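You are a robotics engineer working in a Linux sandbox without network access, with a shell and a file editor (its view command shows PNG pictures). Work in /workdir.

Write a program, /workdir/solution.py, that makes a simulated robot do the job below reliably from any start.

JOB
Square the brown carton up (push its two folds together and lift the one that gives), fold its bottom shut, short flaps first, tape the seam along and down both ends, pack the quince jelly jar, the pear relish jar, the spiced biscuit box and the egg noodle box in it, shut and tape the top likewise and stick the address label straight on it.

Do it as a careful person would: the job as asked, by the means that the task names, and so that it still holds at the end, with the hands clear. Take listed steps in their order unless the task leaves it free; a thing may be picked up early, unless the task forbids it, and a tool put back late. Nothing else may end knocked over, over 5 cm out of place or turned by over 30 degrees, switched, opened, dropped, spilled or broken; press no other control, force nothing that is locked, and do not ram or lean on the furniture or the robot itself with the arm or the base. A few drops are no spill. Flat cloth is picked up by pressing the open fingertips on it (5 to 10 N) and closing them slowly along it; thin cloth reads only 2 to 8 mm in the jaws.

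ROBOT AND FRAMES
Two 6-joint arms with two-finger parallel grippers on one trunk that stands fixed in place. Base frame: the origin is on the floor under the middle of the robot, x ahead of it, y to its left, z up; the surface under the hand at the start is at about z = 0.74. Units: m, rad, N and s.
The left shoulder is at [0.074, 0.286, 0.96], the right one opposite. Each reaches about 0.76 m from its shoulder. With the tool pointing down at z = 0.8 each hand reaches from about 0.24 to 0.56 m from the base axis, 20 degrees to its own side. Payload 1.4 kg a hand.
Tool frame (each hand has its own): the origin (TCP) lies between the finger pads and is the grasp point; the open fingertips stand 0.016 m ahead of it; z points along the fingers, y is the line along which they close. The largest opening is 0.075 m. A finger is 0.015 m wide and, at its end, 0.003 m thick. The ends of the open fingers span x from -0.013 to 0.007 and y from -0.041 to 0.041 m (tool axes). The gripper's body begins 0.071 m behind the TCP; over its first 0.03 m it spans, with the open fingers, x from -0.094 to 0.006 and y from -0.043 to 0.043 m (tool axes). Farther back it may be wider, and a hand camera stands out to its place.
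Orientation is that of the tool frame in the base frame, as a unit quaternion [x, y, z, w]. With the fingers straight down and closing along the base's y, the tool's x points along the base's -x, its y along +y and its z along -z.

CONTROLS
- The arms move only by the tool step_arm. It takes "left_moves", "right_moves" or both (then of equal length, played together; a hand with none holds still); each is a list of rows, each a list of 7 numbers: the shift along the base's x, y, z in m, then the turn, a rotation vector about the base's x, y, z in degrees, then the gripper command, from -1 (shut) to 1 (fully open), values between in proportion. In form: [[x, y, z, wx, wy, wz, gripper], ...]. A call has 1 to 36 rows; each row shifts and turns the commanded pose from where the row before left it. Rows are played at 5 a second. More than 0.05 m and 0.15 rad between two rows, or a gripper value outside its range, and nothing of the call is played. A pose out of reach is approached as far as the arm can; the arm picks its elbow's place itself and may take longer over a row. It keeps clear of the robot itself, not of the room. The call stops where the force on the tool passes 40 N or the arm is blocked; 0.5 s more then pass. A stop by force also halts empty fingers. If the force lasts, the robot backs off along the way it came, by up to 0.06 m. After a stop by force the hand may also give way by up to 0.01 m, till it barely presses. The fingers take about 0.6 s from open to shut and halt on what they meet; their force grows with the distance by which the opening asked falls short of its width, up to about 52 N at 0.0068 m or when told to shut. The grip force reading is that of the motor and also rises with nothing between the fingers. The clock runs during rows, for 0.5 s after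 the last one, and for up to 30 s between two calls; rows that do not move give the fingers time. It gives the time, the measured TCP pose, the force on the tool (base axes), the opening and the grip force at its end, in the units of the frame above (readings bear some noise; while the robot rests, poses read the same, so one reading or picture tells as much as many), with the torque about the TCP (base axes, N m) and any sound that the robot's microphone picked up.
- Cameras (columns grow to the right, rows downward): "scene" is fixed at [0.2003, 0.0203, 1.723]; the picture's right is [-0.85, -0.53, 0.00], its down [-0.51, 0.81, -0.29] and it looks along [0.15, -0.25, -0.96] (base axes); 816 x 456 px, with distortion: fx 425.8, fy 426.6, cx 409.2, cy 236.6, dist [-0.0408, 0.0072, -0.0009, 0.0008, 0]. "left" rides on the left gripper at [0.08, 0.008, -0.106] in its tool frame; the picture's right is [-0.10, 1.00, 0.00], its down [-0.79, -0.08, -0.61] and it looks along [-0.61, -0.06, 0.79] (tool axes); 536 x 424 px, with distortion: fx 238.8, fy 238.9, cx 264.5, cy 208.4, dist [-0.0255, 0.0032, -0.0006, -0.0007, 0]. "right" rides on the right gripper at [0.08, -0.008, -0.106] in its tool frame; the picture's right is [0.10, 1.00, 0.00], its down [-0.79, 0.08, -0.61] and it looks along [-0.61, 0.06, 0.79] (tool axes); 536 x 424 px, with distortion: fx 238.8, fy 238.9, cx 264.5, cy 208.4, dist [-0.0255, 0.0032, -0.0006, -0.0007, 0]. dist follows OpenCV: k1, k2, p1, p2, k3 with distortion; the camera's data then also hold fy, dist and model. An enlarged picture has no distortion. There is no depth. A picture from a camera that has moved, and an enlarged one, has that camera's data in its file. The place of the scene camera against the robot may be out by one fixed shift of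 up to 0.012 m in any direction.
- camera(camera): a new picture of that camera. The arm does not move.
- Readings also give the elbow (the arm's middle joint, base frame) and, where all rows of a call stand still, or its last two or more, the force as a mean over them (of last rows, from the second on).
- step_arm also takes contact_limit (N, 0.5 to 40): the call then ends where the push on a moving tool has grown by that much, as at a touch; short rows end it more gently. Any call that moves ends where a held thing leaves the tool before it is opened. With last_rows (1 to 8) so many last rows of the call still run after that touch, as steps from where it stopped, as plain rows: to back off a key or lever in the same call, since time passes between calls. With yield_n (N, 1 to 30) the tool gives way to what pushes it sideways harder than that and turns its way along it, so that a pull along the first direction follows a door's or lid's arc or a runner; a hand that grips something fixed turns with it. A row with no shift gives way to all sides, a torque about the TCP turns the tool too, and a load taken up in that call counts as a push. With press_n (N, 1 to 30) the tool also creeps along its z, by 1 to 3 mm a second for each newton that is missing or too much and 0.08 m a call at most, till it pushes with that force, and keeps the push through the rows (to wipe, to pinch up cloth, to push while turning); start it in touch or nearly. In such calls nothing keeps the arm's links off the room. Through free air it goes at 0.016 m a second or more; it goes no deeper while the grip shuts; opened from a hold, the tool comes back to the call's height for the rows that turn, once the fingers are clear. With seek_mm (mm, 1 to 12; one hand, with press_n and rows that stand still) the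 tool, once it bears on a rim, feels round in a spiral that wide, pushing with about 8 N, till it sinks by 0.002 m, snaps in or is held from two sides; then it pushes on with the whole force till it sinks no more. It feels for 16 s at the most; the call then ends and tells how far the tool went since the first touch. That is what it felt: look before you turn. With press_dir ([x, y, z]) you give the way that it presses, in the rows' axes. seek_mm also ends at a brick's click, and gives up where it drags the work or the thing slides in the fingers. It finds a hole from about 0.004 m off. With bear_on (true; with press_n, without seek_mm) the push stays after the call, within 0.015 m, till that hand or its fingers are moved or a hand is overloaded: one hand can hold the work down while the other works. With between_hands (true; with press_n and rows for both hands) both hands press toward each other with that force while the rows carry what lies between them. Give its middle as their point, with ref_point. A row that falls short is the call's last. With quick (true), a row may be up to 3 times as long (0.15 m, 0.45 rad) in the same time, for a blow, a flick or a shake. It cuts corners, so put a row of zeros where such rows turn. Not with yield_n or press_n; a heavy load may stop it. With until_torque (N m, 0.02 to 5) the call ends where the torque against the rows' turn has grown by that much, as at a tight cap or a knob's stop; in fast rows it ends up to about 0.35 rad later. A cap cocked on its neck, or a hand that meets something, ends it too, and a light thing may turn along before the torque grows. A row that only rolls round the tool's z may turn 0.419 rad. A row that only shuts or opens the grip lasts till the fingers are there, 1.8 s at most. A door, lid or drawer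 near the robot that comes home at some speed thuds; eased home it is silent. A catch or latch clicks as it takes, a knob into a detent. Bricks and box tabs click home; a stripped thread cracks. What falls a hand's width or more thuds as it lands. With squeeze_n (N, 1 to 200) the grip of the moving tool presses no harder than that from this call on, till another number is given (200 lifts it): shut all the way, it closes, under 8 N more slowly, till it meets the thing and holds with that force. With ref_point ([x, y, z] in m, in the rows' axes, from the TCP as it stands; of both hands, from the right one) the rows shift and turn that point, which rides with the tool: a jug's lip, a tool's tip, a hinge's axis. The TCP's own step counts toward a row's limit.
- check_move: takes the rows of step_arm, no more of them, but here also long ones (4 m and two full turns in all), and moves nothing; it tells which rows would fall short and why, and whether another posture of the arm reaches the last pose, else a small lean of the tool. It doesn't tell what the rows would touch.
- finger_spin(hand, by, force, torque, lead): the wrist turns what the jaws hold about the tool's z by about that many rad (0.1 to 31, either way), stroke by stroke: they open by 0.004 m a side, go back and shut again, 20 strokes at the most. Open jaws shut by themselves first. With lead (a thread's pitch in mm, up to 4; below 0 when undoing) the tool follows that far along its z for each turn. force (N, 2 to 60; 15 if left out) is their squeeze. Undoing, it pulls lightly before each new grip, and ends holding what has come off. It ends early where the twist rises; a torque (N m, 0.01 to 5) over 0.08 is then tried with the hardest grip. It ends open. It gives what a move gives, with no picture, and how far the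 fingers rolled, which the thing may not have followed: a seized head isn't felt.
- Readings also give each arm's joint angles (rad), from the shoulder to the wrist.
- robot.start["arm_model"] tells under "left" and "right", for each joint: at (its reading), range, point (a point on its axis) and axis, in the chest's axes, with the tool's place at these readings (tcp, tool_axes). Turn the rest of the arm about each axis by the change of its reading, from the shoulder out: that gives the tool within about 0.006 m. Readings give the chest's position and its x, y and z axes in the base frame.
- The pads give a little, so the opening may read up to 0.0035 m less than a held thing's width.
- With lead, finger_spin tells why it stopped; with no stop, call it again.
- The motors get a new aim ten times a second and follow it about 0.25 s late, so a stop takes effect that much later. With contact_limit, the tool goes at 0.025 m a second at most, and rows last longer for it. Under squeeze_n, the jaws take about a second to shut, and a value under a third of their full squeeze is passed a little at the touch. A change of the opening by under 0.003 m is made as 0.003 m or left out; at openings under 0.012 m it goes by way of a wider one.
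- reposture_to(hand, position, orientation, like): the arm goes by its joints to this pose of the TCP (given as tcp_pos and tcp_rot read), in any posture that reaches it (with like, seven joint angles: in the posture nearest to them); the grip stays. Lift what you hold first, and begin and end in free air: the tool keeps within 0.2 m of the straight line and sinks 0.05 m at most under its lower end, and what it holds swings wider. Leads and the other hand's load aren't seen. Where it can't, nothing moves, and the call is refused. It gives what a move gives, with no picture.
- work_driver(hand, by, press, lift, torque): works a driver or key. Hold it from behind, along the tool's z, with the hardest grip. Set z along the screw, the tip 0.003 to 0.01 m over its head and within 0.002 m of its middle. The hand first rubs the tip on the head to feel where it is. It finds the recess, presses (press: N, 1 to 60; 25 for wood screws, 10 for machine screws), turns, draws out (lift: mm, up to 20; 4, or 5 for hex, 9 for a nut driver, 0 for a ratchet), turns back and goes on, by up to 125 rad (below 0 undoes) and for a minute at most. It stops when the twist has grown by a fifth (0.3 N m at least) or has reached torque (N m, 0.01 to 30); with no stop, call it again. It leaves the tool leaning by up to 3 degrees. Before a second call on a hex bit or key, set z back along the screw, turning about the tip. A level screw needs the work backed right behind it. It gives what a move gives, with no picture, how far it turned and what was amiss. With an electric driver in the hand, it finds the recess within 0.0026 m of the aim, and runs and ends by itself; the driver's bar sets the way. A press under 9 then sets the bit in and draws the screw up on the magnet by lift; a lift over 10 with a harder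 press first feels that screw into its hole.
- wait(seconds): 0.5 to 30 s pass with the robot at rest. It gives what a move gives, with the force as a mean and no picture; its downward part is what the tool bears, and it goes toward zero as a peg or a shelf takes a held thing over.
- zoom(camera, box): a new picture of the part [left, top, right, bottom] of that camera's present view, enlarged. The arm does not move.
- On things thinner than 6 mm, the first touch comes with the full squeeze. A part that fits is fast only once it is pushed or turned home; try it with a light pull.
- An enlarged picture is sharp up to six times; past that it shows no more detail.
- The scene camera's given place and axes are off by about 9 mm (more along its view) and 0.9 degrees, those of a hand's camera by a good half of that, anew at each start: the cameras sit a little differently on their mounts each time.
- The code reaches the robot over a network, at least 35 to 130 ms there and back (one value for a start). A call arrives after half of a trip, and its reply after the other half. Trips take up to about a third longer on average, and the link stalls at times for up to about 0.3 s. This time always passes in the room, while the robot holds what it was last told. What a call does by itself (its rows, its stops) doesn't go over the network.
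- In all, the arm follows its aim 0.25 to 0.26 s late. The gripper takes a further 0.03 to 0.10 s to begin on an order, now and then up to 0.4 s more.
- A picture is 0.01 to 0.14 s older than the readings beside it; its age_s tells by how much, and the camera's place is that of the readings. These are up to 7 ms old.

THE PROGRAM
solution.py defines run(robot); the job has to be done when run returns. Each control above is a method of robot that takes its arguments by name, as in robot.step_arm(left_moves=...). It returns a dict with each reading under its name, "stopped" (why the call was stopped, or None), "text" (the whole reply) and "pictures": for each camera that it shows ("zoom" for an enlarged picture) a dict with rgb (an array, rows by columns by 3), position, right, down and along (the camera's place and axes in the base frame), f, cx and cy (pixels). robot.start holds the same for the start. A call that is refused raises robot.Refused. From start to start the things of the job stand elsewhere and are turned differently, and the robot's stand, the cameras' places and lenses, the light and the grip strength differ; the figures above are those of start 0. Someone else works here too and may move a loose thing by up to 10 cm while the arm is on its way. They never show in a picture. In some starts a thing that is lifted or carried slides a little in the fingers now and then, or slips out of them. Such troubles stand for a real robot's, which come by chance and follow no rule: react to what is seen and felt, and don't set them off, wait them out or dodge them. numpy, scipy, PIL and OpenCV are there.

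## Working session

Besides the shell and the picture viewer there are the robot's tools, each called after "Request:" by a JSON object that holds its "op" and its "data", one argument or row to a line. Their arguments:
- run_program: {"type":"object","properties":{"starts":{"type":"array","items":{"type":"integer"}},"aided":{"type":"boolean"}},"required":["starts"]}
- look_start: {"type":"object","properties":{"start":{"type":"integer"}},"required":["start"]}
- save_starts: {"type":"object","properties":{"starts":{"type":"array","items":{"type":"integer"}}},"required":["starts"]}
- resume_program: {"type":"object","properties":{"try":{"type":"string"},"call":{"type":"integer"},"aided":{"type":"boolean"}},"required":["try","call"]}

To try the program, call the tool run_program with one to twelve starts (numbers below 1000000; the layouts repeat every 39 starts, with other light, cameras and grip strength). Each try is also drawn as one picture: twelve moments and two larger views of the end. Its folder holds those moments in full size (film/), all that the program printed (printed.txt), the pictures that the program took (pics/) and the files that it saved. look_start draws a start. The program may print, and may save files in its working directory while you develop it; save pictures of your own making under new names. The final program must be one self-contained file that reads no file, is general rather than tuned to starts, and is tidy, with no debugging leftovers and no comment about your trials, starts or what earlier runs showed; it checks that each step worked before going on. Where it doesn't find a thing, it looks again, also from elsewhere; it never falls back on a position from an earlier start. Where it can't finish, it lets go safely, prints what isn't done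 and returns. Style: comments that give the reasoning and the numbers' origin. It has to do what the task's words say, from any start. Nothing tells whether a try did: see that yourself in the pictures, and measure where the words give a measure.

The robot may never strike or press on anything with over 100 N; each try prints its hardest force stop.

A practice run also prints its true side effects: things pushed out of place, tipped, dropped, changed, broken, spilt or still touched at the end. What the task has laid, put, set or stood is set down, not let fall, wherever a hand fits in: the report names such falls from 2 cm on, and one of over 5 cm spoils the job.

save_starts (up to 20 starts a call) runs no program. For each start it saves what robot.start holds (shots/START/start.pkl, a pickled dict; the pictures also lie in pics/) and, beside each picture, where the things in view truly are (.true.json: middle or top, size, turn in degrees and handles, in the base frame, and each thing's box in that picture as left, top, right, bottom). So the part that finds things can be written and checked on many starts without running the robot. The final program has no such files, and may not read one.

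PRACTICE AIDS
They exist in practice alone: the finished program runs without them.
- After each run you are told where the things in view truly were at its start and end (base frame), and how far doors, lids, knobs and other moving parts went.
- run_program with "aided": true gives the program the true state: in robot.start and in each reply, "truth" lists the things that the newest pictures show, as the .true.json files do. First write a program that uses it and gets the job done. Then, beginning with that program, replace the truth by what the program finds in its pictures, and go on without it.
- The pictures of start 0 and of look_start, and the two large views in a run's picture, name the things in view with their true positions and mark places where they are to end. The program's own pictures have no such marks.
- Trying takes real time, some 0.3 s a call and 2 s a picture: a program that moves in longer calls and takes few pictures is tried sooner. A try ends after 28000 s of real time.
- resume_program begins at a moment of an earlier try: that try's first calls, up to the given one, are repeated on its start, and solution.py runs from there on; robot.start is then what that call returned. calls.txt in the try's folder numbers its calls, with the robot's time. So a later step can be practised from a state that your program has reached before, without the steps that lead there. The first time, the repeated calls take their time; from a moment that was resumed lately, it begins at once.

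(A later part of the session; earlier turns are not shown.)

```bash
cd /workdir; cat src/e_sight.py src/f_things.py src/z_dev.py
```

```text
# ---------------------------------------------------------------- seeing
# Every thing has a model of boxes and cans. It is first sought by its colour in a map of the
# table, and its edges are then fitted to those in the pictures of any or all of the cameras.

def tints(rgb):
    """ln(red / green), ln(blue / green) and ln(green); shade changes little but the last."""
    red, green, blue = np.moveaxis(np.log(rgb.astype(np.float32) + 8), -1, 0)
    return np.stack([red - green, blue - green, green], -1)


# Ranges of the three tints, wide enough for sun, shade and the cameras' colour casts.
PAINTS = {
    "table": ((-0.3, 0.07), (-0.45, -0.07), (3.2, 5.6)),
    "tan": ((0.09, 0.75), (-0.95, -0.2), (3.0, 9)),
    "jar": ((0.05, 9), (-9, -0.72), (0, 9)),
    "red": ((0.85, 9), (-9, 0.1), (0, 9)),
    "card": ((-0.02, 0.2), (-0.28, 0.1), (4.4, 9)),
    "lid": ((-0.04, 0.6), (-9, 0.04), (3.5, 9)),
    "teal": ((-9, -0.35), (-0.2, 0.2), (2.9, 9)),
    "purple": ((0.2, 9), (0.3, 9), (0, 9)),
    "blue": ((-1.2, -0.02), (0.08, 9), (2.9, 9)),
    "orange": ((0.04, 1.2), (-9, -0.12), (3.0, 9)),
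    "white": ((-0.08, 0.16), (-0.18, 0.15), (5.0, 9)),
    "black": ((-0.2, 0.3), (-0.3, 0.3), (0, 4.65)),
}


def painted(colours, paint):
    """How surely (0 to 1) tints are of a paint."""
    low, high = np.array(PAINTS[paint], np.float32).T
    inside = np.minimum(colours - low, high - colours) / np.float32([0.05, 0.08, 0.3])
    return np.clip(0.5 + inside, 0, 1).prod(-1)


def colours_at(view, pixels):
    return tints(cv2.remap(view.rgb, pixels.astype(np.float32), None, cv2.INTER_LINEAR, borderMode=cv2.BORDER_REPLICATE))


def visible(view, points, others=()):
    """Which points are in the picture and hidden neither by an arm nor by the shapes others."""
    pixels = view.project(points)
    shown = ((pixels > 2) & (pixels < np.subtract(view.size, 3))).all(1)
    away = points[shown] - view.pose.p
    depth = np.linalg.norm(away, axis=1)
    rays = away / depth[:, None]
    to_balls = view.blockers[:, :3] - view.pose.p
    along = rays @ to_balls.T
    free = ~((along > 0) & (along < depth[:, None])
             & ((to_balls ** 2).sum(1) - along ** 2 < view.blockers[:, 3] ** 2)).any(1)
    for shape in others:
        free &= shape.cast(view.pose.p, rays)[0] > depth - 0.006
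    shown[shown] = free & (rays @ view.pose.R[:, 2] > 0.3)
    return shown


CELL = 0.005
MAP = np.stack(np.meshgrid(np.arange(0.15, 1.0, CELL), np.arange(-0.95, 0.55, CELL), indexing="ij"), -1)


def colour_map(views, paints, height):
    """For each cell of the map, at a height, the share of the views that show one of the paints."""
    points = np.dstack([MAP, np.full(MAP.shape[:2], height)])
    total, count = np.zeros(MAP.shape[:2]), np.full(MAP.shape[:2], 0.3)
    for view in views:
        shown = visible(view, points[::2, ::2].reshape(-1, 3)).reshape(points[::2, ::2].shape[:2])
        shown = np.kron(shown, np.ones((2, 2)))[:len(MAP), :MAP.shape[1]] * (1 if view.arm else 2)
        colours = colours_at(view, view.project(points))
        total += shown * np.max([painted(colours, paint) for paint in paints], 0)
        count += shown
    return (total / count).astype(np.float32)


def patches(shares, size, yaws, near=None, reach=9, count=3):
    """The (x, y, yaw) at which a rectangle best covers a patch of a map and nothing around it."""
    cells = np.arange(-int(norm(size) / 2 / CELL) - 5, int(norm(size) / 2 / CELL) + 6) * CELL
    grid = np.stack(np.meshgrid(cells, cells, indexing="ij"), -1)
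    scores = []
    for yaw in yaws:
        beyond = (np.abs(grid @ rot(Z, yaw)[:2, :2]) - np.divide(size, 2)).max(-1)
        inside, ring = beyond < 0, (beyond > 0.004) & (beyond < 0.022)
        scores.append(cv2.filter2D(shares, -1, inside / inside.sum() - 0.7 * ring / ring.sum()))
    scores, found = np.array(scores), []
    if near is not None:
        scores[:, np.linalg.norm(MAP - near[:2], axis=-1) > reach] = -9
    for _ in range(count):
        k, i, j = np.unravel_index(scores.argmax(), scores.shape)
        if scores[k, i, j] > 0.15:
            found.append(vec(*MAP[i, j], yaws[k]))
        scores[:, np.linalg.norm(MAP - MAP[i, j], axis=-1) < min(0.04, 0.8 * min(size))] = -9
    return found


class Outline:
    """The edges of a model that one view can show, and the picture's edges across each of them."""

    STEP = 0.0005

    def __init__(self, view, shapes, others, spacing):
        self.view, eye = view, view.pose.p
        edges = [shape.edges(eye, spacing) for shape in shapes]
        self.shares = [shares for shares, _ in edges]
        points, along = self.place(shapes), np.vstack([along for _, along in edges])
        depth = np.linalg.norm(points - eye, axis=1)
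        side = np.cross((points - eye) / depth[:, None], along)
        length = np.linalg.norm(side, axis=1)
        side /= length[:, None] + 1e-9
        # A ray on either side of an edge tells if it is an outline, a crease, or hidden.
        hits = []
        for sign in (-1, 1):
            rays = (points + 0.0005 * sign * side - eye) / depth[:, None]
            depths, normals = map(np.array, zip(*(shape.cast(eye, rays) for shape in shapes)))
            first, each = depths.argmin(0), np.arange(len(rays))
            hits.append((depths[first, each] - depth, normals[first, each], first))
        (gap_a, normal_a, part_a), (gap_b, normal_b, part_b) = hits
        paints = np.array([shape.paint or "" for shape in shapes])
        smooth = ((np.maximum(gap_a, gap_b) < 0.007) & ((normal_a * normal_b).sum(1) > 0.9)
                  & (paints[part_a] == paints[part_b]))
        paints = paints[np.where(gap_a < gap_b, part_a, part_b)]
        self.kept = ((np.abs(np.minimum(gap_a, gap_b)) < 0.007) & ~smooth & (length > 0.25) & (paints != "")
                     & visible(view, points, others))
        rim = np.maximum(gap_a, gap_b) > 1
        self.side = (side * np.where(gap_a < gap_b, 1, -1)[:, None])[self.kept]
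        self.points, self.along, self.paints, self.rim = (a[self.kept] for a in (points, along, paints, rim))
        self.weights = np.where(rim, 1, 0.5)[self.kept] * length[self.kept]
        self.pixel = float(np.median(depth)) / view.f

    def place(self, shapes):
        return np.vstack([shape.pose @ (shares * shape.half) for shape, shares in zip(shapes, self.shares)])

    def profiles(self, reach, blur):
        """For each point, how well an edge of the picture fits at each offset across the outline."""
        view, count = self.view, round(reach / self.STEP)
        pixels = view.project(self.points)
        across = (view.project(self.points + self.STEP * self.side) - pixels)[:, None] * np.arange(-count, count + 1)[:, None]
        colours = np.mean([colours_at(view, view.project(self.points + slide * self.along)[:, None] + across)
                           for slide in (-0.002, -0.0007, 0.0007, 0.002)], 0)
        half = max(1, round(self.pixel / self.STEP))
        change = np.roll(colours, half, 1) - np.roll(colours, -half, 1)
        strength = cv2.blur((change ** 2 * np.float32([3, 3, 1])).sum(-1), (half | 1, 1))
        peaks = (strength >= np.roll(strength, 1, 1)) & (strength > np.roll(strength, -1, 1))
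        peaks[:, :half + 1] = peaks[:, -half - 1:] = False
        own = np.zeros(strength.shape, np.float32)
        for paint in set(self.paints):
            own[self.paints == paint] = painted(colours[self.paints == paint], paint)
        inner, outer = np.roll(own, 2 * half + 1, 1), np.roll(own, -2 * half - 1, 1)
        fitting = peaks * strength / (strength + 0.02) * (0.15 + 0.85 * inner) * (1 - 0.35 * outer * self.rim[:, None])
        width = math.hypot(blur, 0.6 * self.pixel) / self.STEP
        bell = np.exp(-0.5 * (np.arange(-int(3 * width), int(3 * width) + 1) / width) ** 2)
        spread = fitting * 0
        for offset, height in enumerate(bell, -int(3 * width)):
            spread = np.maximum(spread, height * np.roll(fitting, offset, 1))
        return spread


class Fit:
    """The values at which model(values), a list of shapes, best fits the views' edges.

    spread is how far each value may be from the guess. quality is the share of the model's
    visible edges that were found, and doubt how far each value could still be out."""

    def __init__(self, model, guess, spread, views, others=(), spacing=0.008):
        guess, spread = np.array(guess, float), np.array(spread, float)
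        self.values, self.quality, self.doubt = guess, 0.0, spread
        chance = np.random.default_rng(0)
        for share, blur in ((1, 0.003), (0.35, 0.0016), (0.12, 0.0009)):
            shapes = model(self.values)
            self.outlines = [o for o in (Outline(view, shapes, others, spacing) for view in views) if len(o.points) > 5]
            if not self.outlines:
                return
            nudged = [model(self.values + 0.01 * step) for step in np.diag(spread)]
            slopes = np.vstack([np.transpose([((o.place(n)[o.kept] - o.points) * o.side).sum(1) / 0.01 for n in nudged])
                                for o in self.outlines])
            reach = min(0.07, 0.007 + 2.2 * share * np.linalg.norm(slopes, axis=1).max())
            profiles = np.vstack([o.profiles(reach, blur) for o in self.outlines])
            weights = np.concatenate([o.weights / math.sqrt(1 + o.pixel / 0.001) for o in self.outlines])
            length, weights = weights.sum() * spacing, weights / weights.sum()
            rows, so_far = np.arange(len(profiles)), (self.values - guess) / spread

            def found(steps):
                columns = np.rint(steps @ slopes.T / Outline.STEP).astype(int) + profiles.shape[1] // 2
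                return profiles[rows, np.clip(columns, 0, profiles.shape[1] - 1)]

            # Random search, narrowing on the best few; a slight pull keeps unseen values at the guess.
            steps = chance.normal(size=(int(2500 * share), len(guess))) * share
            steps[0] = 0
            for scale in share * 0.6 * 0.68 ** np.arange(9):
                scores = found(steps) @ weights - 0.003 * ((steps + so_far) ** 2).sum(1)
                best = steps[np.argsort(-scores)[:12]]
                jitter = chance.normal(size=(30, 12, len(guess))) * (chance.random((30, 12, len(guess))) < 0.55)
                steps = np.vstack([best, *(best + scale * jitter)])
            self.values = self.values + best[0] * spread
        support = found(best[:1])[0] * weights
        self.quality = float(support.sum())
        # Each 3 cm of edge that was found counts as one measurement good to 1.5 mm.
        knowledge = (slopes.T * support) @ slopes * length / 0.03 / 0.0015 ** 2
        self.doubt = spread * np.sqrt(np.diag(np.linalg.inv(knowledge + np.eye(len(guess)))))


# ---------------------------------------------------------------- the things on the table
# Sizes are measured in calibrated pictures. Each thing's frame lies under its middle.

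def level(x, y, yaw, z=0.0):
    return Pose((x, y, z), rot(Z, yaw))


def moved(pose, shapes):
    copies = [copy.copy(shape) for shape in shapes]
    for shape in copies:
        shape.pose = pose @ shape.pose
    return copies


def block(size, paint, x=0.0, y=0.0, z=0.0):
    return Box(Pose((x, y, z + size[2] / 2)), size, paint)


def can(radius, height, paint, x=0.0, y=0.0, z=0.0):
    return Can(Pose((x, y, z + height / 2)), radius, height, paint)


class Thing:
    """A rigid thing standing on a level. patch tells how to seek it: paints, height, size."""

    def __init__(self, name, parts, patch, floor=BOARD, period=180):
        self.name, self.parts, self.patch, self.floor, self.period = name, parts, patch, floor, period
        self.pose = None

    @property
    def shapes(self):
        return [] if self.pose is None else moved(self.pose, self.parts)

    @property
    def place(self):
        return vec(*self.pose.p[:2], heading(self.pose.R[:, 0]))

    def model(self, values):
        return moved(level(*values, self.floor), self.parts)

    def fit(self, views, guess, others=(), spread=(0.012, 0.012, 8)):
        return Fit(self.model, guess, spread, views, others, spacing=max(0.005, max(self.patch[2]) / 30))

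    def seek(self, views, others=(), near=None, reach=9):
        """Fits at the places where its colours are, the best first."""
        paints, height, size, *offset = self.patch
        yaws = np.arange(0, 180, 10) if self.period else [0]
        fits = []
        for x, y, yaw in patches(colour_map(views, paints, self.floor + height), size, yaws, near, reach):
            for turned in range(0, max(self.period, 1), 180):
                at = level(x, y, yaw + turned) @ -vec(*(offset or (0, 0)), 0)
                if all(shape.gaps(vec(*at[:2], self.floor + height, 0)[None])[0] > 0 for shape in others):
                    fits.append(self.fit(views, (*at[:2], yaw + turned), others))
        return sorted(fits, key=lambda fit: -fit.quality)

    def put(self, fit):
        self.pose = level(*fit.values, self.floor)


JAR = [can(0.0255, 0.052, "jar"), can(0.0235, 0.011, "lid", z=0.057)]
JAR_PATCH = (("jar",), 0.047, (0.045, 0.045))

# The tape gun lies on its side; x runs along its handle toward the roller.
ROLLER = vec(0.143, -0.052, 0.029)
HUB = (0.03, 0.01)
GUN = [block((0.1185, 0.034, 0.03), "blue", -0.094, -0.0175, 0.014), can(0.0525, 0.048, "orange", *HUB, 0.005),
       can(0.036, 0.002, "blue", *HUB, 0.053), can(0.01, 0.052, "black", *ROLLER[:2], 0.003)]

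# The label lies on its feeder and overhangs it toward -x.
LABEL = vec(0.114, 0.076, 0.0002)
FEEDER = [block((0.105, 0.12, 0.074), "black", 0.0325), block(LABEL, "white", z=0.0748)]

# The instruction card is a tent of two sheets, with its origin under the middle of its front edge.
CARD = [Box(Pose((0.0965 + 0.048 * side, 0, 0.1325), rot(Y, -20 * side)), (0.003, 0.42, 0.282), paint)
        for side, paint in ((-1, "card"), (1, None))]


# ================================================================ dev harness
import json, os, pickle, sys, types, traceback, time
np.set_printoptions(precision=4, suppress=True, linewidth=170)
DRY = False
DOWN = np.diag([-1., 1, -1])


TMAP = Pose((-0.005, -0.004, 0), rot(Z, -1.25))


def tmap(x):
    x = dict(x)
    for k in ('centre', 'pivot', 'top', 'handles'):
        if k in x: x[k] = (TMAP @ x[k]).round(4).tolist()
    if 'axis' in x: x['axis'] = (TMAP.R @ x['axis']).tolist()
    if 'yaw' in x: x['yaw'] += heading(TMAP.R[:, 0])
    return x


class Proxy:
    def __init__(s, robot):
        s.r, s.start, s.n, s.T, s.t, s.Refused = robot, robot.start, 0, {}, robot.start['time_s'], robot.Refused
        s.note(robot.start)

    def note(s, rep):
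        s.now = {x['name'].replace('brown carton ', ''): tmap(x) for x in rep.get('truth') or []}
        s.T.update(s.now); s.t = rep.get('time_s', s.t)

    def __getattr__(s, name):
        def call(**kw):
            rep = getattr(s.r, name)(**kw); s.n += 1; s.note(rep)
            t = rep['text']
            if rep.get('stopped'): print(f'   [{s.n}] STOP', rep['stopped'][:150])
            if 'out of reach' in t and name == 'step_arm':
                i = t.index('out of reach'); print(f'   [{s.n}] SHORT', t[max(0, i - 12):i + 170].replace('\n', ' '))
            for l in t.split('\n'):
                if any(k in l for k in ('sound', 'heard', 'thud', 'click', 'microphone')): print(f'   [{s.n}] SOUND', l[:150])
            return rep
        return call


def _register():
    m = sys.modules.setdefault('sol', types.ModuleType('sol'))
    for k, v in list(globals().items()):
        if isinstance(v, type) and v.__module__ in (__name__, 'builtins', 'sol') and k not in dir(__builtins__):
            v.__module__ = 'sol'; setattr(m, k, v)


def ck(name, rig, st=None):
    _register(); r = rig.robot; rig.robot = None
    pickle.dump((rig, st, r.n, r.T), open(f'ck_{name}.pkl', 'wb')); rig.robot = r
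    print(f'== ck {name} call {r.n} t={r.t}')


def begin(robot, path=None):
    global PX
    PX = Proxy(robot); _register()
    if path and robot.start['time_s'] > 0:
        rig, st, PX.n, T = pickle.load(open('/workdir/runs/' + path, 'rb')); rig.robot = PX; PX.T = {**T, **PX.T}
        for a in rig.arms: a.__dict__.setdefault('held', np.zeros((0, 4))); a.__dict__.setdefault('force', None)
        return rig, st
    return Rig(PX), None


def tg(name):
    x = PX.now.get(name)
    return x and {k: x[k] for k in x if k in ('centre', 'yaw', 'tilt', 'handles', 'foot_top_z', 'now')}


def tr(tag=''):
    s = f'{tag} [{PX.n}]'; x = PX.now.get('brown carton')
    if x: s += f" C={x['centre']} yaw={x['yaw']} tilt={x['tilt']}"
    for n, x in sorted(PX.now.items()):
        if 'now' in x: s += f" {''.join(w[0] for w in n.split())}={x['now']:.0f}"
    print(s)


def show(arm, tag='', at=TIP):
    print(f'{tag} [{PX.n}] {arm.name[0]} p={arm.pose.p} err={np.round(1000 * (arm.pose.p - arm.target.p), 1)} '
          f'rerr={np.degrees(rotvec(arm.pose.R @ arm.target.R.T)).round(1)} F={arm.felt(at).round(1)} w={arm.width}')


def jgo(rig, arm, pose, grip=None, **kw):
    return rig.play({arm: joint_line(arm.side, arm.goal, arm.solve(pose), **kw)}, grips=None if grip is None else {arm: grip})


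def zoom_at(rig, p, half, arm=None, tag=None):
    v = View(PX.start['pictures'][arm.name if arm else 'scene']) if not hasattr(rig, 'proto') else rig.proto[arm.name if arm else 'scene']
    v.pose = arm.pose @ arm.mount if arm else rig.scene_error @ rig.scene
    u = v.project(p); hh = half * v.f / ((np.asarray(p) - v.pose.p) @ v.pose.R[:, 2]); W, H = v.size; hh = min(hh, H / 2); hw = hh * W / H
    u = np.clip(u, (hw, hh), (W - hw, H - hh))
    z = rig.look(arm, [u[0] - hw, u[1] - hh, u[0] + hw, u[1] + hh])
    if tag: keep(z, tag)
    return z


def keep(view, tag):
    cv2.imwrite(f'k{PX.n:03d}_{tag}.jpg', view.rgb[..., ::-1], [cv2.IMWRITE_JPEG_QUALITY, 92]); return view


def eye_pose(arm, eye, at):
    best = None
    for a in range(0, 360, 15):
        T = Pose(eye, axes(np.asarray(at) - eye, x=X + 0.01 * Y) @ rot(Z, a)) @ arm.mount.inv(); q = inverse(arm.side, T)
        if q is None: continue
        m = min(arm.room(q), 0.4) - 0.1 * abs(q[5])
        if best is None or m > best[0]: best = m, T
    return best[1]


def mark(view, pts, col=(255, 0, 0)):
    for u in view.project(np.array(pts)).reshape(-1, 2):
        if abs(u).max() < 5000: cv2.drawMarker(view.rgb, (int(round(u[0])), int(round(u[1]))), col, cv2.MARKER_CROSS, 9, 1)
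    return view


def hand_marks(view, arm):
    w = arm.width / 2
    return mark(view, arm.pose @ np.array([[x, s * y, z] for s in (1, -1) for x, y, z in ((0.006, w, 0.015), (-0.008, w, 0.015), (0.006, w + 0.025, -0.06), (-0.096, w + 0.025, -0.06))] + [[0.085, 0, -0.125]]))


LOG = []
_play = Rig.play
def _logged(self, paths, *a, **k):
    r = _play(self, paths, *a, **k)
    for arm in paths:
        LOG.append((PX.n, arm.side, inverse(arm.side, arm.aim), arm.read, arm.lead.copy(), arm.trim.copy(), arm.push.copy(), bool(arm.carried), arm.goal - arm.q))
    if not DRY: pickle.dump(LOG, open('log.pkl', 'wb'))
    return r
Rig.play = _logged
```

```bash
cd /workdir; cat exp/car0.py exp/flap1.py exp/gun0.py exp/tape0.py exp/turn0.py
```

```text
def tbox(name,grow=0):
    t=PX.T[name]; return Box(Pose(t['centre'],rot(Z,t['yaw'])),np.array(t['size'])+grow)
ITEMS=['quince jelly jar','pear relish jar','spiced biscuit box','egg noodle box','label feeder']
def room(gun=True):
    return [tbox(n) for n in ITEMS+['leaflet']+['blue tape gun']*gun if n in PX.T]
def tfresh(rig):
    rig.look(); return PX.T
def tphi():
    for n,f in (('right wall',1),('left wall',1),('back wall',-1)):
        if n in PX.now: return PX.now[n]['now'] if f>0 else 180-PX.now[n]['now']
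def tcar():
    c=PX.T['brown carton']; return Pose(c['centre'],rot(Z,c['yaw']))
def tK():
    """front wall frame of the lying carton"""
    f=PX.T['front bottom flap']; e=-unit(f['axis']); a=cross(Z,e)
    return Pose(np.array(f['pivot'])+0.0505*a,np.column_stack([e,a,Z]))
def lean(az,tilt,roll=0):
    """tool pointing along azimuth az, tilt from straight down; roll 0 = camera under/behind, +90 = camera to the right"""
    h=rot(Z,az)@X; z=h*sin(tilt)-Z*cos(tilt)
    return axes(z,x=-h*cos(tilt)-Z*sin(tilt))@rot(Z,-roll)
def at_point(p,Rm,at): return Pose(np.asarray(p,float)-Rm@at,Rm)
def lowest(Rm,w=0):
    c=np.array([[x,s*(w/2+0.003),0.016] for x in(-0.008,0.006) for s in(1,-1)]); z=(c@Rm.T)[:,2]
    return c[z<z.min()+0.0005].mean(0)
def other(rig,arm): return rig.left if arm is rig.right else rig.right
def best_of(rig,arm,cands,boxes,width=None,want=0.012,mate=True,say=9):
    """cands: (key, poses). returns key, poses with best joint room / clearance"""
    o=other(rig,arm); ob=np.vstack(arm_balls(o,o.goal)) if mate else None; best=None
    for key,poses in cands:
        qs=[inverse(arm.side,p) for p in poses]; r=min(arm.room(q) for q in qs)
        if r<0: continue
        c=min(clearance(arm,q,boxes,ob,width) for q in qs); s=min(r/0.15,1)+min(c/want,1)*2+0.05*r+c
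        if os.environ.get('ALL'): print('   cand',key[:say],round(r,2),round(c,3),np.degrees(min(qs,key=arm.room)).round())
        if best is None or s>best[0]: best=s,key,poses,r,c
    if best is None: raise Trouble('no candidate')
    print('best',best[1][:say],'room %.2f clear %.3f'%best[3:]); return best[1],best[2]
def foremost(Rm,d,w=0):
    c=np.array([[x,s*(w/2+0.003),0.016] for x in(-0.008,0.006) for s in(1,-1)]); z=(c@Rm.T)@d
    return c[z>z.max()-0.0005].mean(0)
HL,HW,HH,TH,FL=0.095,0.0675,0.0505,0.0035,0.0685
def stand_up(rig,B,boxes,end,depth):
    """B: lying box frame (x right, y forward); end: level frame on the table; depth: rim height when standing."""
    L=rig.left; hinge=vec(0,-HH,HW+TH/2); diag=math.hypot(depth,2*HW)
    H0=Pose(B@hinge,B.R); H1=Pose(end@vec(0,HW+TH/2,depth),end.R@rot(X,-90)); top=Pose(end@vec(0,0.01,diag+0.012),H1.R)
    down=[Pose(end@vec(0,0.01+(HW+TH/2-0.01)*s,diag+0.012-(diag+0.014-depth)*s**1.5),H1.R) for s in np.linspace(0,1,7)[1:]]
    cands=[]; back=Pose(-0.045*Y); grip=vec(0,-FL+0.014,0)
    for dl in (10,20):
      bent=H0@Pose(R=rot(X,-dl)); first=Pose(H0@grip,bent.R)@Pose(-grip)
      up=[bent.toward(top,s)+0.02*math.sin(math.pi*s)*Z for s in np.linspace(0,1,13)]
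      for gam in (50,57,65):
            z=vec(sin(gam),cos(gam),0); g=Pose(grip-0.01*X,axes(z,x=cross(Z,z)))
            cands.append(((dl,gam,g,first,up),[f@g for f in [first]+up[::3]+down[-1:]]+[first@back@g,H1@back@g]))
    (_,_,g,first,up),_=best_of(rig,L,cands,boxes+[TABLE_TOP,CHEST],0.04,mate=False,say=2)
    car=Box(B,(0.21,0.24,0.143))
    travel(rig,L,first@back@g,boxes+[car],grip=0.045); rig.settle(L); rig.move(L,first@g,step=0.012); rig.settle(L); show(L)
    rig.move(L,first.toward(up[0],0.7)@g,grip=0.008,rows=6); rig.move(L,up[0]@g,grip=0,rows=3,squeeze_n=15); show(L,'pinched'); rig.look(); tr()
    rig.move(L,*[f@g for f in up[1:]],step=0.02); rig.look(); tr('hang'); show(L)
    rig.move(L,*[f@g for f in down],step=0.008); rig.settle(L); rig.look(); tr('down'); show(L)
    rig.move(L,L.target,force=-4*Z,rows=3); rig.look(); tr('pressed'); show(L)
    return g
def flap_frame(S,name,angle):
    """origin on the hinge, x along it, y out of the outer face, z along the flap"""
    across=rot(Z,-getattr(S,'skew',0))@Y; short=name in('left','right')
    p={'left':-X*(HL+TH/2),'right':X*(HL+TH/2),'near':-across*(HW+TH/2),'far':across*(HW+TH/2)}[name]
    out={'left':cross(Z,across),'right':cross(across,Z),'near':-Y,'far':Y}[name]
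    return S@Pose(p-0.004*short*Z,axes(Z*cos(angle)-out*sin(angle),y=out*cos(angle)+Z*sin(angle)))
def flap_box(S,n,a): return Box(flap_frame(S,n,a)@Pose(FL/2*Z),(2*(HW if n in('left','right') else HL),TH,FL))
def carton_boxes(S,**ang):
    h=S.p[2]-TABLE; return [Box(S-(h/2+0.004)*Z,(2*(HL+TH),2*(HW+TH),h))]+[flap_box(S,n,a) for n,a in ang.items()]
def on_flap(S,name,angle,Rm,side,r=0.055,off=0,at=None):
    F=flap_frame(S,name,angle); k=S.R[:,1 if name in('left','right') else 0]; p=F@vec(0,TH/2+off,r)
    return at_point(p+F.R[:,0]*(side-(p-S.p)@k)/(F.R[:,0]@k),Rm,foremost(Rm,-F.R[:,1]) if at is None else at)
def fpush(S,name,angle,f): return -f*flap_frame(S,name,angle).R[:,1]
def tstand(rim,S0=None):
    k='bottom' if rim>0.12 else 'top'; P={}; es=[]
    for n,x in PX.now.items():
        if n.endswith(k+' flap'):
            P[n.split()[0]]=np.array(x['pivot'])
            if n.split()[0] in('front','back'): e=unit(x['axis']); es.append(-e*np.sign(e[1]))
    if DRY or not es: S=S0+0; S.skew=getattr(S0,'skew',12); return S
    e=unit(np.mean(es,0)*(1,1,0)); w=cross(Z,e)
    if 'front' in P and 'back' in P:
        p=(P['front']+P['back'])/2; d=P['back']-P['front']; d*=np.sign(d@w); skew=math.degrees(math.atan2(d@e,d@w))
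    else:
        skew=90-tphi(); n=[n for n in P if n in('front','back')][0]; across=rot(Z,-skew)@w
        p=P[n]+across*(HW+TH/2)*np.sign((S0.p-P[n])@w)
    S=Pose(p,np.column_stack([e,w,Z])); S.skew=skew; print('rim',p,'yaw %.1f skew %.1f'%(heading(e),skew)); return S
def sweep(rig,arm,S,name,P,a0,a1,f,step=8):
    A=np.linspace(a0,a1,2+int(abs(a1-a0)/step))[1:]
    return rig.play({arm:[arm.solve(P(a)) for a in A]},{arm:[(TIP,fpush(S,name,a,f)) for a in A]})
def plan_push(rig,arm,S,name,angles,boxes,sides,r=0.056,mate=True,hand=0):
    """orientation and side for pushing a flap through the angles"""
    o=other(rig,arm); ob=np.vstack(arm_balls(o,o.goal)) if mate else None; best=[]; mid=on_flap(S,name,45,np.eye(3),0).p
    az0=heading(mid-vec(0.06,-0.3*arm.side,0)); H=hand_balls(hand); body=H[H[:,2]<-0.015]; fb=[flap_box(S,name,a) for a in angles]
    inward=-flap_frame(S,name,0).R[:,1]; sq=heading(inward)
    for az in range(-120,121,20):
      for t in (10,20,30,40,50):
        R0=lean(az0+az,t)
        for ro in range(-180,180,15):
          Rm=R0@rot(Z,ro)
          for sd in sides:
            s=9
            for a,f in zip(angles,fb):
                T=on_flap(S,name,a,Rm,sd(a),r); c=min(f.gaps(placed(T,body)).min()*3,*(b.gaps(placed(T,H)).min() for b in boxes))
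                s=min(s,c/0.015)
                if s<0.1: break
                q=inverse(arm.side,T); s=min(s,arm.room(q)/0.15)
                if s<0.1: break
                if mate: s=min(s,(ball_gap(arm_balls(arm,q,hand)[0],ob)-0.005)/0.015)
            if s>=0.1: best.append((s,az0+az,t,ro,Rm,sd))
    if not best: raise Trouble('no push')
    s,az,t,ro,Rm,sd=max(best,key=lambda b:b[0]); print('push',arm.name,name,len(best),'score %.2f az %.0f tilt %d roll %d side %.3f'%(s,az,t,ro,sd(90)))
    return lambda a,off=0: on_flap(S,name,a,Rm,sd(a),r,off)
def plan_pinch(rig,arm,S,name,boxes,sides,gams):
    F=flap_frame(S,name,0); e=S.R[:,0]; cands=[]
    for sd in sides:
        for gam in gams:
            for sg in (1,-1):
                z=-Z*cos(gam)-e*sin(gam); T=Pose(F@((FL-0.014)*Z)+sd*e,axes(z,y=sg*F.R[:,1]))
                if flap_box(S,name,0).gaps(placed(T,PALM)).min()>0.006: cands.append(((sd,gam,sg),[T,T+0.04*Z]))
    return best_of(rig,arm,cands,boxes,0.03)[1]
def pinch_shut(rig,arm,**k):
    rig.move(arm,arm.target,grip=0.008,rows=4); rig.move(arm,arm.target,grip=0,rows=3,squeeze_n=25,**k)
def st(rig,tag,*arms):
    rig.look(); tr(tag+''.join(' %s F=%s err=%s'%(a.name[0],a.felt().round(1),(1000*(a.pose.p-a.target.p)).round()) for a in arms))
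def swing(rig,arm,S,name,gr,a0,a1,press=4,step=7):
    A=np.linspace(a0,a1,2+int(abs(a1-a0)/step))[1:]
    return rig.move(arm,*[flap_frame(S,name,a)@gr for a in A],force=-press*Z)
def short_pinch(S,name,t=15):
    F=flap_frame(S,name,0); ac=S.R@rot(Z,-getattr(S,'skew',0))@Y
    return F.inv()@Pose(F@((FL-0.012)*Z)-0.035*ac,axes(-Z*cos(t)+ac*sin(t),x=-ac))
def prefold(rig,S,name,gr):
    R=rig.right; swing(rig,R,S,name,gr,0,56); st(rig,'prefolded',R); swing(rig,R,S,name,gr,56,26,2,10)
    rig.move(R,R.target,grip=0.025,rows=3); rig.move(R,R.target@Pose(-0.04*Z),step=0.015); st(rig,'released',R)
def press_shorts(rig,S,boxes):
    L,R=rig.arms; e=S.R[:,0]; car=carton_boxes(S,left=25,right=25,near=0,far=0); longs=car[3:]
    Rr=S.R@axes(vec(0,sin(24),-cos(24)),x=-Y); outer=vec(-0.001,np.sign(Rr[:,1]@e)*0.038,0.016)
    def PR(a,off=0): return on_flap(S,'right',a,Rr,0.02,0.057,off,outer)
    def PL(k,a,off=0): return on_flap(S,'left',a,lean(heading(e)+k[0],k[1],k[2]),k[3],k[4],off)
    Rb=np.vstack(arm_balls(R,R.solve(PR(90)),WIDEST)); best=[]
    for k in [(az,t,ro,sd,r) for az in(-10,0,10,20) for t in(40,50,60) for ro in (-30,0,30) for sd in(-0.03,-0.015,0) for r in (0.045,)]:
        qs=[inverse(-1,PL(k,a)) for a in(20,55,92)]; r=min(L.room(q) for q in qs)
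        if r>0.1: best.append((min(clearance(L,q,boxes+longs,Rb,0) for q in qs),k))
    c,k=max(best); print('L',k,c,'R-longs',[round(clearance(R,R.solve(PR(a)),longs,width=WIDEST),3) for a in (20,50,90)])
    travel(rig,R,PR(25,0.015),boxes+car,grip=WIDEST); travel(rig,L,PL(k,25,0.015),boxes+car,grip=0); rig.settle(L,R)
    s=np.linspace(0,1,15)[1:]; al=np.interp(s,(0,0.45,0.8,1),(22,58,92,92)); ar=np.interp(s,(0,0.45,0.8,1),(22,58,72,92)); f=lambda a: 2.3*np.clip((a-25)/30,0,1)
    rig.play({L:L.line(PL(k,22),rows=3),R:R.line(PR(22),rows=3)})
    for part in (slice(0,6),slice(6,11),slice(11,14)):
        rig.play({L:[L.solve(PL(k,a)) for a in al[part]],R:[R.solve(PR(a)) for a in ar[part]]},{L:[(TIP,fpush(S,'left',a,f(a))) for a in al[part]],R:[(outer,fpush(S,'right',a,f(a))) for a in ar[part]]}); st(rig,'push',L,R)
    rig.play({R:[R.goal]*3,L:L.line(L.target+0.02*Z-0.01*e,rows=3)},{R:(TIP,-4.2*Z)}); rig.move(L,L.target+0.03*Z-0.06*e); rig.settle(R); st(rig,'R holds',R)
def fold_long(rig,S,name,boxes,top=75):
    L,R=rig.arms; e=S.R[:,0]; F=flap_frame(S,name,0); cands=[]
    for gam in (50,60,70,80):
        for x in (-0.082,-0.075):
            z=e*sin(gam)-Z*cos(gam); gr=F.inv()@Pose(F@(0.05*Z)+x*e,axes(z,x=-Z))
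            cands.append(((gam,x,gr),[flap_frame(S,name,a)@gr for a in (0,40,top)]+[F@gr@Pose(-0.05*Z)]))
    (_,_,gr),_=best_of(rig,L,cands,boxes+carton_boxes(S),0.004,say=2)
    travel(rig,L,F@gr@Pose(-0.045*Z),boxes+carton_boxes(S,**{name:0}),grip=0.03); rig.settle(L); rig.move(L,F@gr,step=0.015); rig.settle(L); pinch_shut(rig,L); st(rig,'pinched',L)
    swing(rig,L,S,name,gr,0,35,3); st(rig,'35',L); swing(rig,L,S,name,gr,35,top,3); st(rig,'top',L); return gr
def release_long(rig,S,name,gr,top=75):
    L=rig.left; swing(rig,L,S,name,gr,top,45,1,10); rig.move(L,L.target,grip=0.025,rows=3); rig.move(L,L.target@Pose(-0.05*Z),step=0.015); st(rig,'released',L)
def hold_longs(rig,S,boxes,x=-0.03,tilt=55):
    L=rig.left; e=S.R[:,0]; Rm=lean(heading(e),tilt); at=vec(0.006,0,0.016)
    def P(h): return at_point(S.p+x*e+h*Z,Rm,at)
    travel(rig,L,P(0.075),boxes+carton_boxes(S,near=45,far=45),grip=0.062); rig.settle(L)
    rig.move(L,P(0.04),step=0.012); rig.move(L,P(0.002),grip=0.024,force=-8*Z,step=0.006); st(rig,'L holds',L)
ROLLER=vec(0.143,-0.052,0)
GUNW=5.7
def gwork(d,th):
    u=-d*cos(th)-Z*sin(th); v=-d*sin(th)+Z*cos(th)
    return np.column_stack([u,v,cross(u,v)])
def ggrasp(al,sg,u0=-0.06,w0=0): return Pose((u0,-0.0175,w0),axes(vec(sin(al),0,-cos(al)),x=sg*vec(cos(al),0,sin(al))))
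def gunpose():
    g=PX.T['blue tape gun']; return Pose(g['centre'],rot(Z,g['yaw']))
def shut(rig,arm,to,rows):
    rig.play({arm:[arm.goal]*rows},grips={arm:to})
def tgun(arm,tag=''):
    g=PX.now.get('blue tape gun')
    if g: print(tag,'gun centre in tool',arm.pose.inv()@np.array(g['centre']),g['yaw'],g['tilt'])
def gun_grab(rig,G,gr,boxes):
    R=rig.right; T=G@gr
    travel(rig,R,T+0.06*Z,boxes,grip=0.05); rig.settle(R); rig.move(R,T,step=0.015); rig.settle(R); shut(rig,R,0.02,6); shut(rig,R,0,2)
    R.carried=[(gr.inv()@vec(0.005,0,0),-5.4*Z)]
def gun_fetch(rig,boxes):
    R=rig.right; rig.play({R:[R.goal]},squeeze_n=200); rig.look(); G=gunpose(); gr=ggrasp(0,-1,-0.085,-0.002)
    gun_grab(rig,G,gr,boxes); rig.move(R,G@gr+0.03*Z,step=0.01)
    G2=G.turned(rot(Z,35-heading(G.R[:,0])),G@vec(0.03,0.01,0))-0.04*X+0.015*Y; T=G2@gr
    rig.move(R,T+0.03*Z); rig.move(R,T,step=0.008); R.carried=[]; shut(rig,R,0,2); shut(rig,R,0.05,6); rig.move(R,T+0.06*Z); rig.look()
    print('gun at',tg('blue tape gun'),G2.p); G2=G2 if DRY else gunpose(); gr=ggrasp(0,1,-0.06,-0.002)
    gun_grab(rig,G2,gr,boxes); rig.move(R,G2@gr+0.07*Z,step=0.015); rig.settle(R); rig.look(); tgun(R,'lift'); print(gr.inv().p)
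    R.held=placed(gr.inv(),np.vstack([string_of((-0.14,-0.0175,0),(-0.03,-0.0175,0),0.024,5),[[0.03,0.01,0,0.06]],string_of((0.09,-0.03,0),(0.135,-0.04,0),0.034,2)]))
    return gr
class Roller:
    def __init__(s,rig,S,gr,p,th):
        s.rig,s.S,s.gr,s.at,s.p,s.th=rig,S,gr,gr.inv()@ROLLER,np.array(p,float),th; s.F=np.zeros(3)
    def P(s,p,th): return Pose(s.S@p,gwork(-s.S.R[:,0],th))@Pose(-ROLLER)@s.gr
    def go(s,*way,step=0.008,tag='',**kw):
        R=s.rig.right; path=[]; fs=[]
        for p,th,F in way:
            p=np.array(p,float); F=np.array(F,float); n=int(max(norm(p-s.p)/step,abs(th-s.th)/5,1))+1
            for k in range(1,n+1):
                path.append(R.solve(s.P(s.p+(p-s.p)*k/n,s.th+(th-s.th)*k/n))); fs.append((s.at,s.S.R@(s.F+(F-s.F)*k/n)))
            s.p,s.th,s.F=p,th,F
        s.rig.play({R:path},{R:fs},**kw); L=s.rig.left
        print(f'{tag} [{PX.n}] th={th} want={p} roller={(s.S.inv()@(R.pose@s.at))} F={(R.felt(s.at)@s.S.R).round(1)} FL={(L.felt()@s.S.R).round(1)}')
KNOWN=set()
def news(rig):
    for n,x in PX.now.items():
        if n not in KNOWN and KNOWN or 'tape' in n and 'gun' not in n: print('  NEW',x)
    KNOWN.update(PX.T)
def shot(rig,p,half,tag,arm=None):
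    zoom_at(rig,p,half,arm,tag=tag); tr(tag); news(rig)
def heard(rig,w): return w in (rig.reply.get('heard') or '')
def plan_touch(rig,arm,stations,boxes,width=0,follow=(0,),mate=None):
    """stations: (point, push direction, turn so far, boxes of the work)"""
    H=hand_balls(width); body=H[H[:,2]<-0.012]; az0=heading(stations[0][0]-vec(0.06,-0.3*arm.side,0)); best=(0.05,None)
    def pose(R0,k,p,d,a): Rm=rot(Z,k*a)@R0; return at_point(p,Rm,foremost(Rm,d,width))
    for az in range(-180,180,30):
      for t in (5,15,30,45,60):
        for ro in range(-90,91,45):
          R0=lean(az0+az,t,ro)
          for k in follow:
            s=2
            for p,d,a,work in stations[::-1]:
                T=pose(R0,k,p,d,a); q=inverse(arm.side,T); s=min(s,arm.room(q)/0.15)
                if s>best[0]: s=min(s,min(b.gaps(placed(T,body)).min() for b in work)/0.006)
                if s>best[0]: s=min(s,clearance(arm,q,boxes,mate,width)/0.015)
                if s<=best[0]: break
            else: best=s,(R0,k),(az0+az,t,ro,k)
    if best[1] is None: raise Trouble('no touch')
    print('touch',arm.name,'%.2f'%best[0],best[2]); return lambda p,d,a=0: pose(*best[1],p,d,a)
def spin_stroke(rig,S,boxes,centre,by):
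    sg=np.sign(by)
    L,R=rig.arms; k=round(wrap(heading(S.R[:,0])-20*0)/90); A=S.R@rot(Z,-90*k); hx,hy=(HL+TH,HW+TH) if k%2==0 else (HW+TH,HL+TH)
    def frame(s): return Pose(S.p+s*(vec(*centre,S.p[2])-S.p),rot(Z,by*s)@A)
    def station(arm,s,off=0):
        F=frame(s); return F@vec(-sg*arm.side*(hx+off),-arm.side*(hy-0.02),-0.028),sg*arm.side*F.R[:,0],by*s
    car=lambda s: carton_boxes(Pose(frame(s).p,frame(s).R@rot(Z,90*k))); P={}
    for arm in (R,L): P[arm]=plan_touch(rig,arm,[(*station(arm,s),car(s)) for s in (0,0.33,0.67,1)]+[(*station(arm,0,0.015),car(0))],boxes+[TABLE_TOP,CHEST],follow=(0,0.5,1))
    if rig.robot is None: return
    for arm in (R,L): travel(rig,arm,P[arm](*station(arm,0,0.015)),boxes+car(0),grip=0)
    rig.settle(L,R); rig.play({a:a.line(P[a](*station(a,0)),rows=4) for a in rig.arms})
    for part in np.linspace(0,1,19)[1:].reshape(2,-1):
        rig.play({a:[a.solve(P[a](*station(a,s))) for s in part] for a in rig.arms}); st(rig,'spin',L,R)
    rig.play({a:a.line(P[a](*station(a,1,0.015)),P[a](*station(a,1,0.02))+0.06*Z,step=0.015) for a in rig.arms})
    return Pose(frame(1).p,rot(Z,by)@S.R)
def gun_down(rig,G,gr,boxes):
    R=rig.right; T=G@gr; travel(rig,R,T+0.06*Z,boxes); rig.settle(R); rig.move(R,T,step=0.01); R.carried=[]; R.held=np.zeros((0,4)); shut(rig,R,0,2); shut(rig,R,0.05,6); rig.move(R,T+0.06*Z); rig.look(); print('gun at',tg('blue tape gun'),G.p)
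HL,HW,HH,TH=0.095,0.0675,0.0505,0.0035
def turn_over(rig,B,boxes,ext,P,hang,end,sense=-1,F=5):
    """B: box frame (x=e, y forward, z up) at its centre; ext=((ymin,ymax),(zmin,zmax)); P=(y,z) of the pivot; end: level frame under the centre afterwards."""
    L,R=rig.arms
    cs=np.array([[0,y,z] for y in ext[0] for z in ext[1]]); E=vec(0,ext[0][sense<0],ext[1][0]); piv=vec(0,*P)
    last=Pose(end.p,end.R@rot(X,90*sense)); last.p[2]=TABLE-(cs@last.R.T)[:,2].min()
    def rolled(th): return last.turned(rot(end.R[:,0],sense*(th-90)),last@E)
    def raised(s):
        Rm=B.toward(end,s).R@rot(X,sense*hang*s); p=(1-s)*(B@piv)+s*(rolled(hang)@piv); f=at_point(p,Rm,piv); f.p[2]=TABLE-(cs@Rm.T)[:,2].min()+0.012*min(1,4*s); return f
    up=[raised(s) for s in np.linspace(0,1,13)]; down=[rolled(t) for t in np.linspace(hang,90,8)]
    stages=[(f,f.R) for f in up]+[(f,down[0].R) for f in down]
    grips={}
    for arm in rig.arms:
        s=arm.side; cands=[]
        for beta in (35,45,55):
          for p0 in range(-10,81,15):
            for ro in (0,90,-90):
                n=vec(0,sin(p0),-cos(p0)); Rm=axes(-s*X*cos(beta)+n*sin(beta),y=cross(X,n)*s)@rot(Z,ro); c=foremost(Rm,-s*X)
                def pose(f,Rf,o=0,Rm=Rm,c=c,s=s): return at_point(f@(piv+s*(HL+TH+o)*X),Rf@Rm,c)
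                cands.append(((beta,p0,ro,pose,c),[pose(*x) for x in stages[::6]+stages[-1:]]+[pose(*stages[k],0.025) for k in (0,-1)]))
        k,_=best_of(rig,arm,cands,boxes+[TABLE_TOP,CHEST],0,mate=False,say=3,want=0.02); grips[arm]=k[3:]
    car=Box(Pose(B@vec(0,np.mean(ext[0]),np.mean(ext[1])),B.R),(2*HL+2*TH,np.ptp(ext[0]),np.ptp(ext[1])))
    for arm in rig.arms: travel(rig,arm,grips[arm][0](*stages[0],0.025),boxes+[car],grip=0)
    rig.settle(L,R)
    def both(st,o,f,rows=1,press=0):
        rig.play({arm:arm.line(*[grips[arm][0](*x,o) for x in st],step=1,rows=rows) for arm in rig.arms},
                 {arm:[(grips[arm][1],-arm.side*f*x[0].R[:,0]-press*Z) for x in st for _ in range(rows)] if len(st)>1 else (grips[arm][1],-arm.side*f*st[0][0].R[:,0]-press*Z) for arm in rig.arms})
    cl,cr=grips[L][1],grips[R][1]
    def say(tag): print(tag,f'[{PX.n}] span={norm(L.pose@cl-R.pose@cr):.4f} L',np.round(1000*(L.pose.p-L.target.p),1),L.felt(cl).round(1),'R',np.round(1000*(R.pose.p-R.target.p),1),R.felt(cr).round(1)); rig.look(); tr('    ')
    both(stages[:1],0,0,5); say('touch'); both(stages[:1],0,F,3); say('squeeze')
    
    for k in (1,3,5,7,10):
        both(stages[k:k+2+(k>6)],0,F,2); say(f'up {k}')
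        if not DRY and norm(L.pose@cl-R.pose@cr)<0.188: both(stages[k+1:k+2],0.03,0,4); return None
    pass; zoom_at(rig,up[-1].p,0.2,tag='hang'); both(stages[13:14],0,F,3,1); both(stages[14:],0,F,2,1.5); say('down')
    both(stages[-1:],0,0,3); both(stages[-1:],0.025,0,3); say('free')
    return last
```

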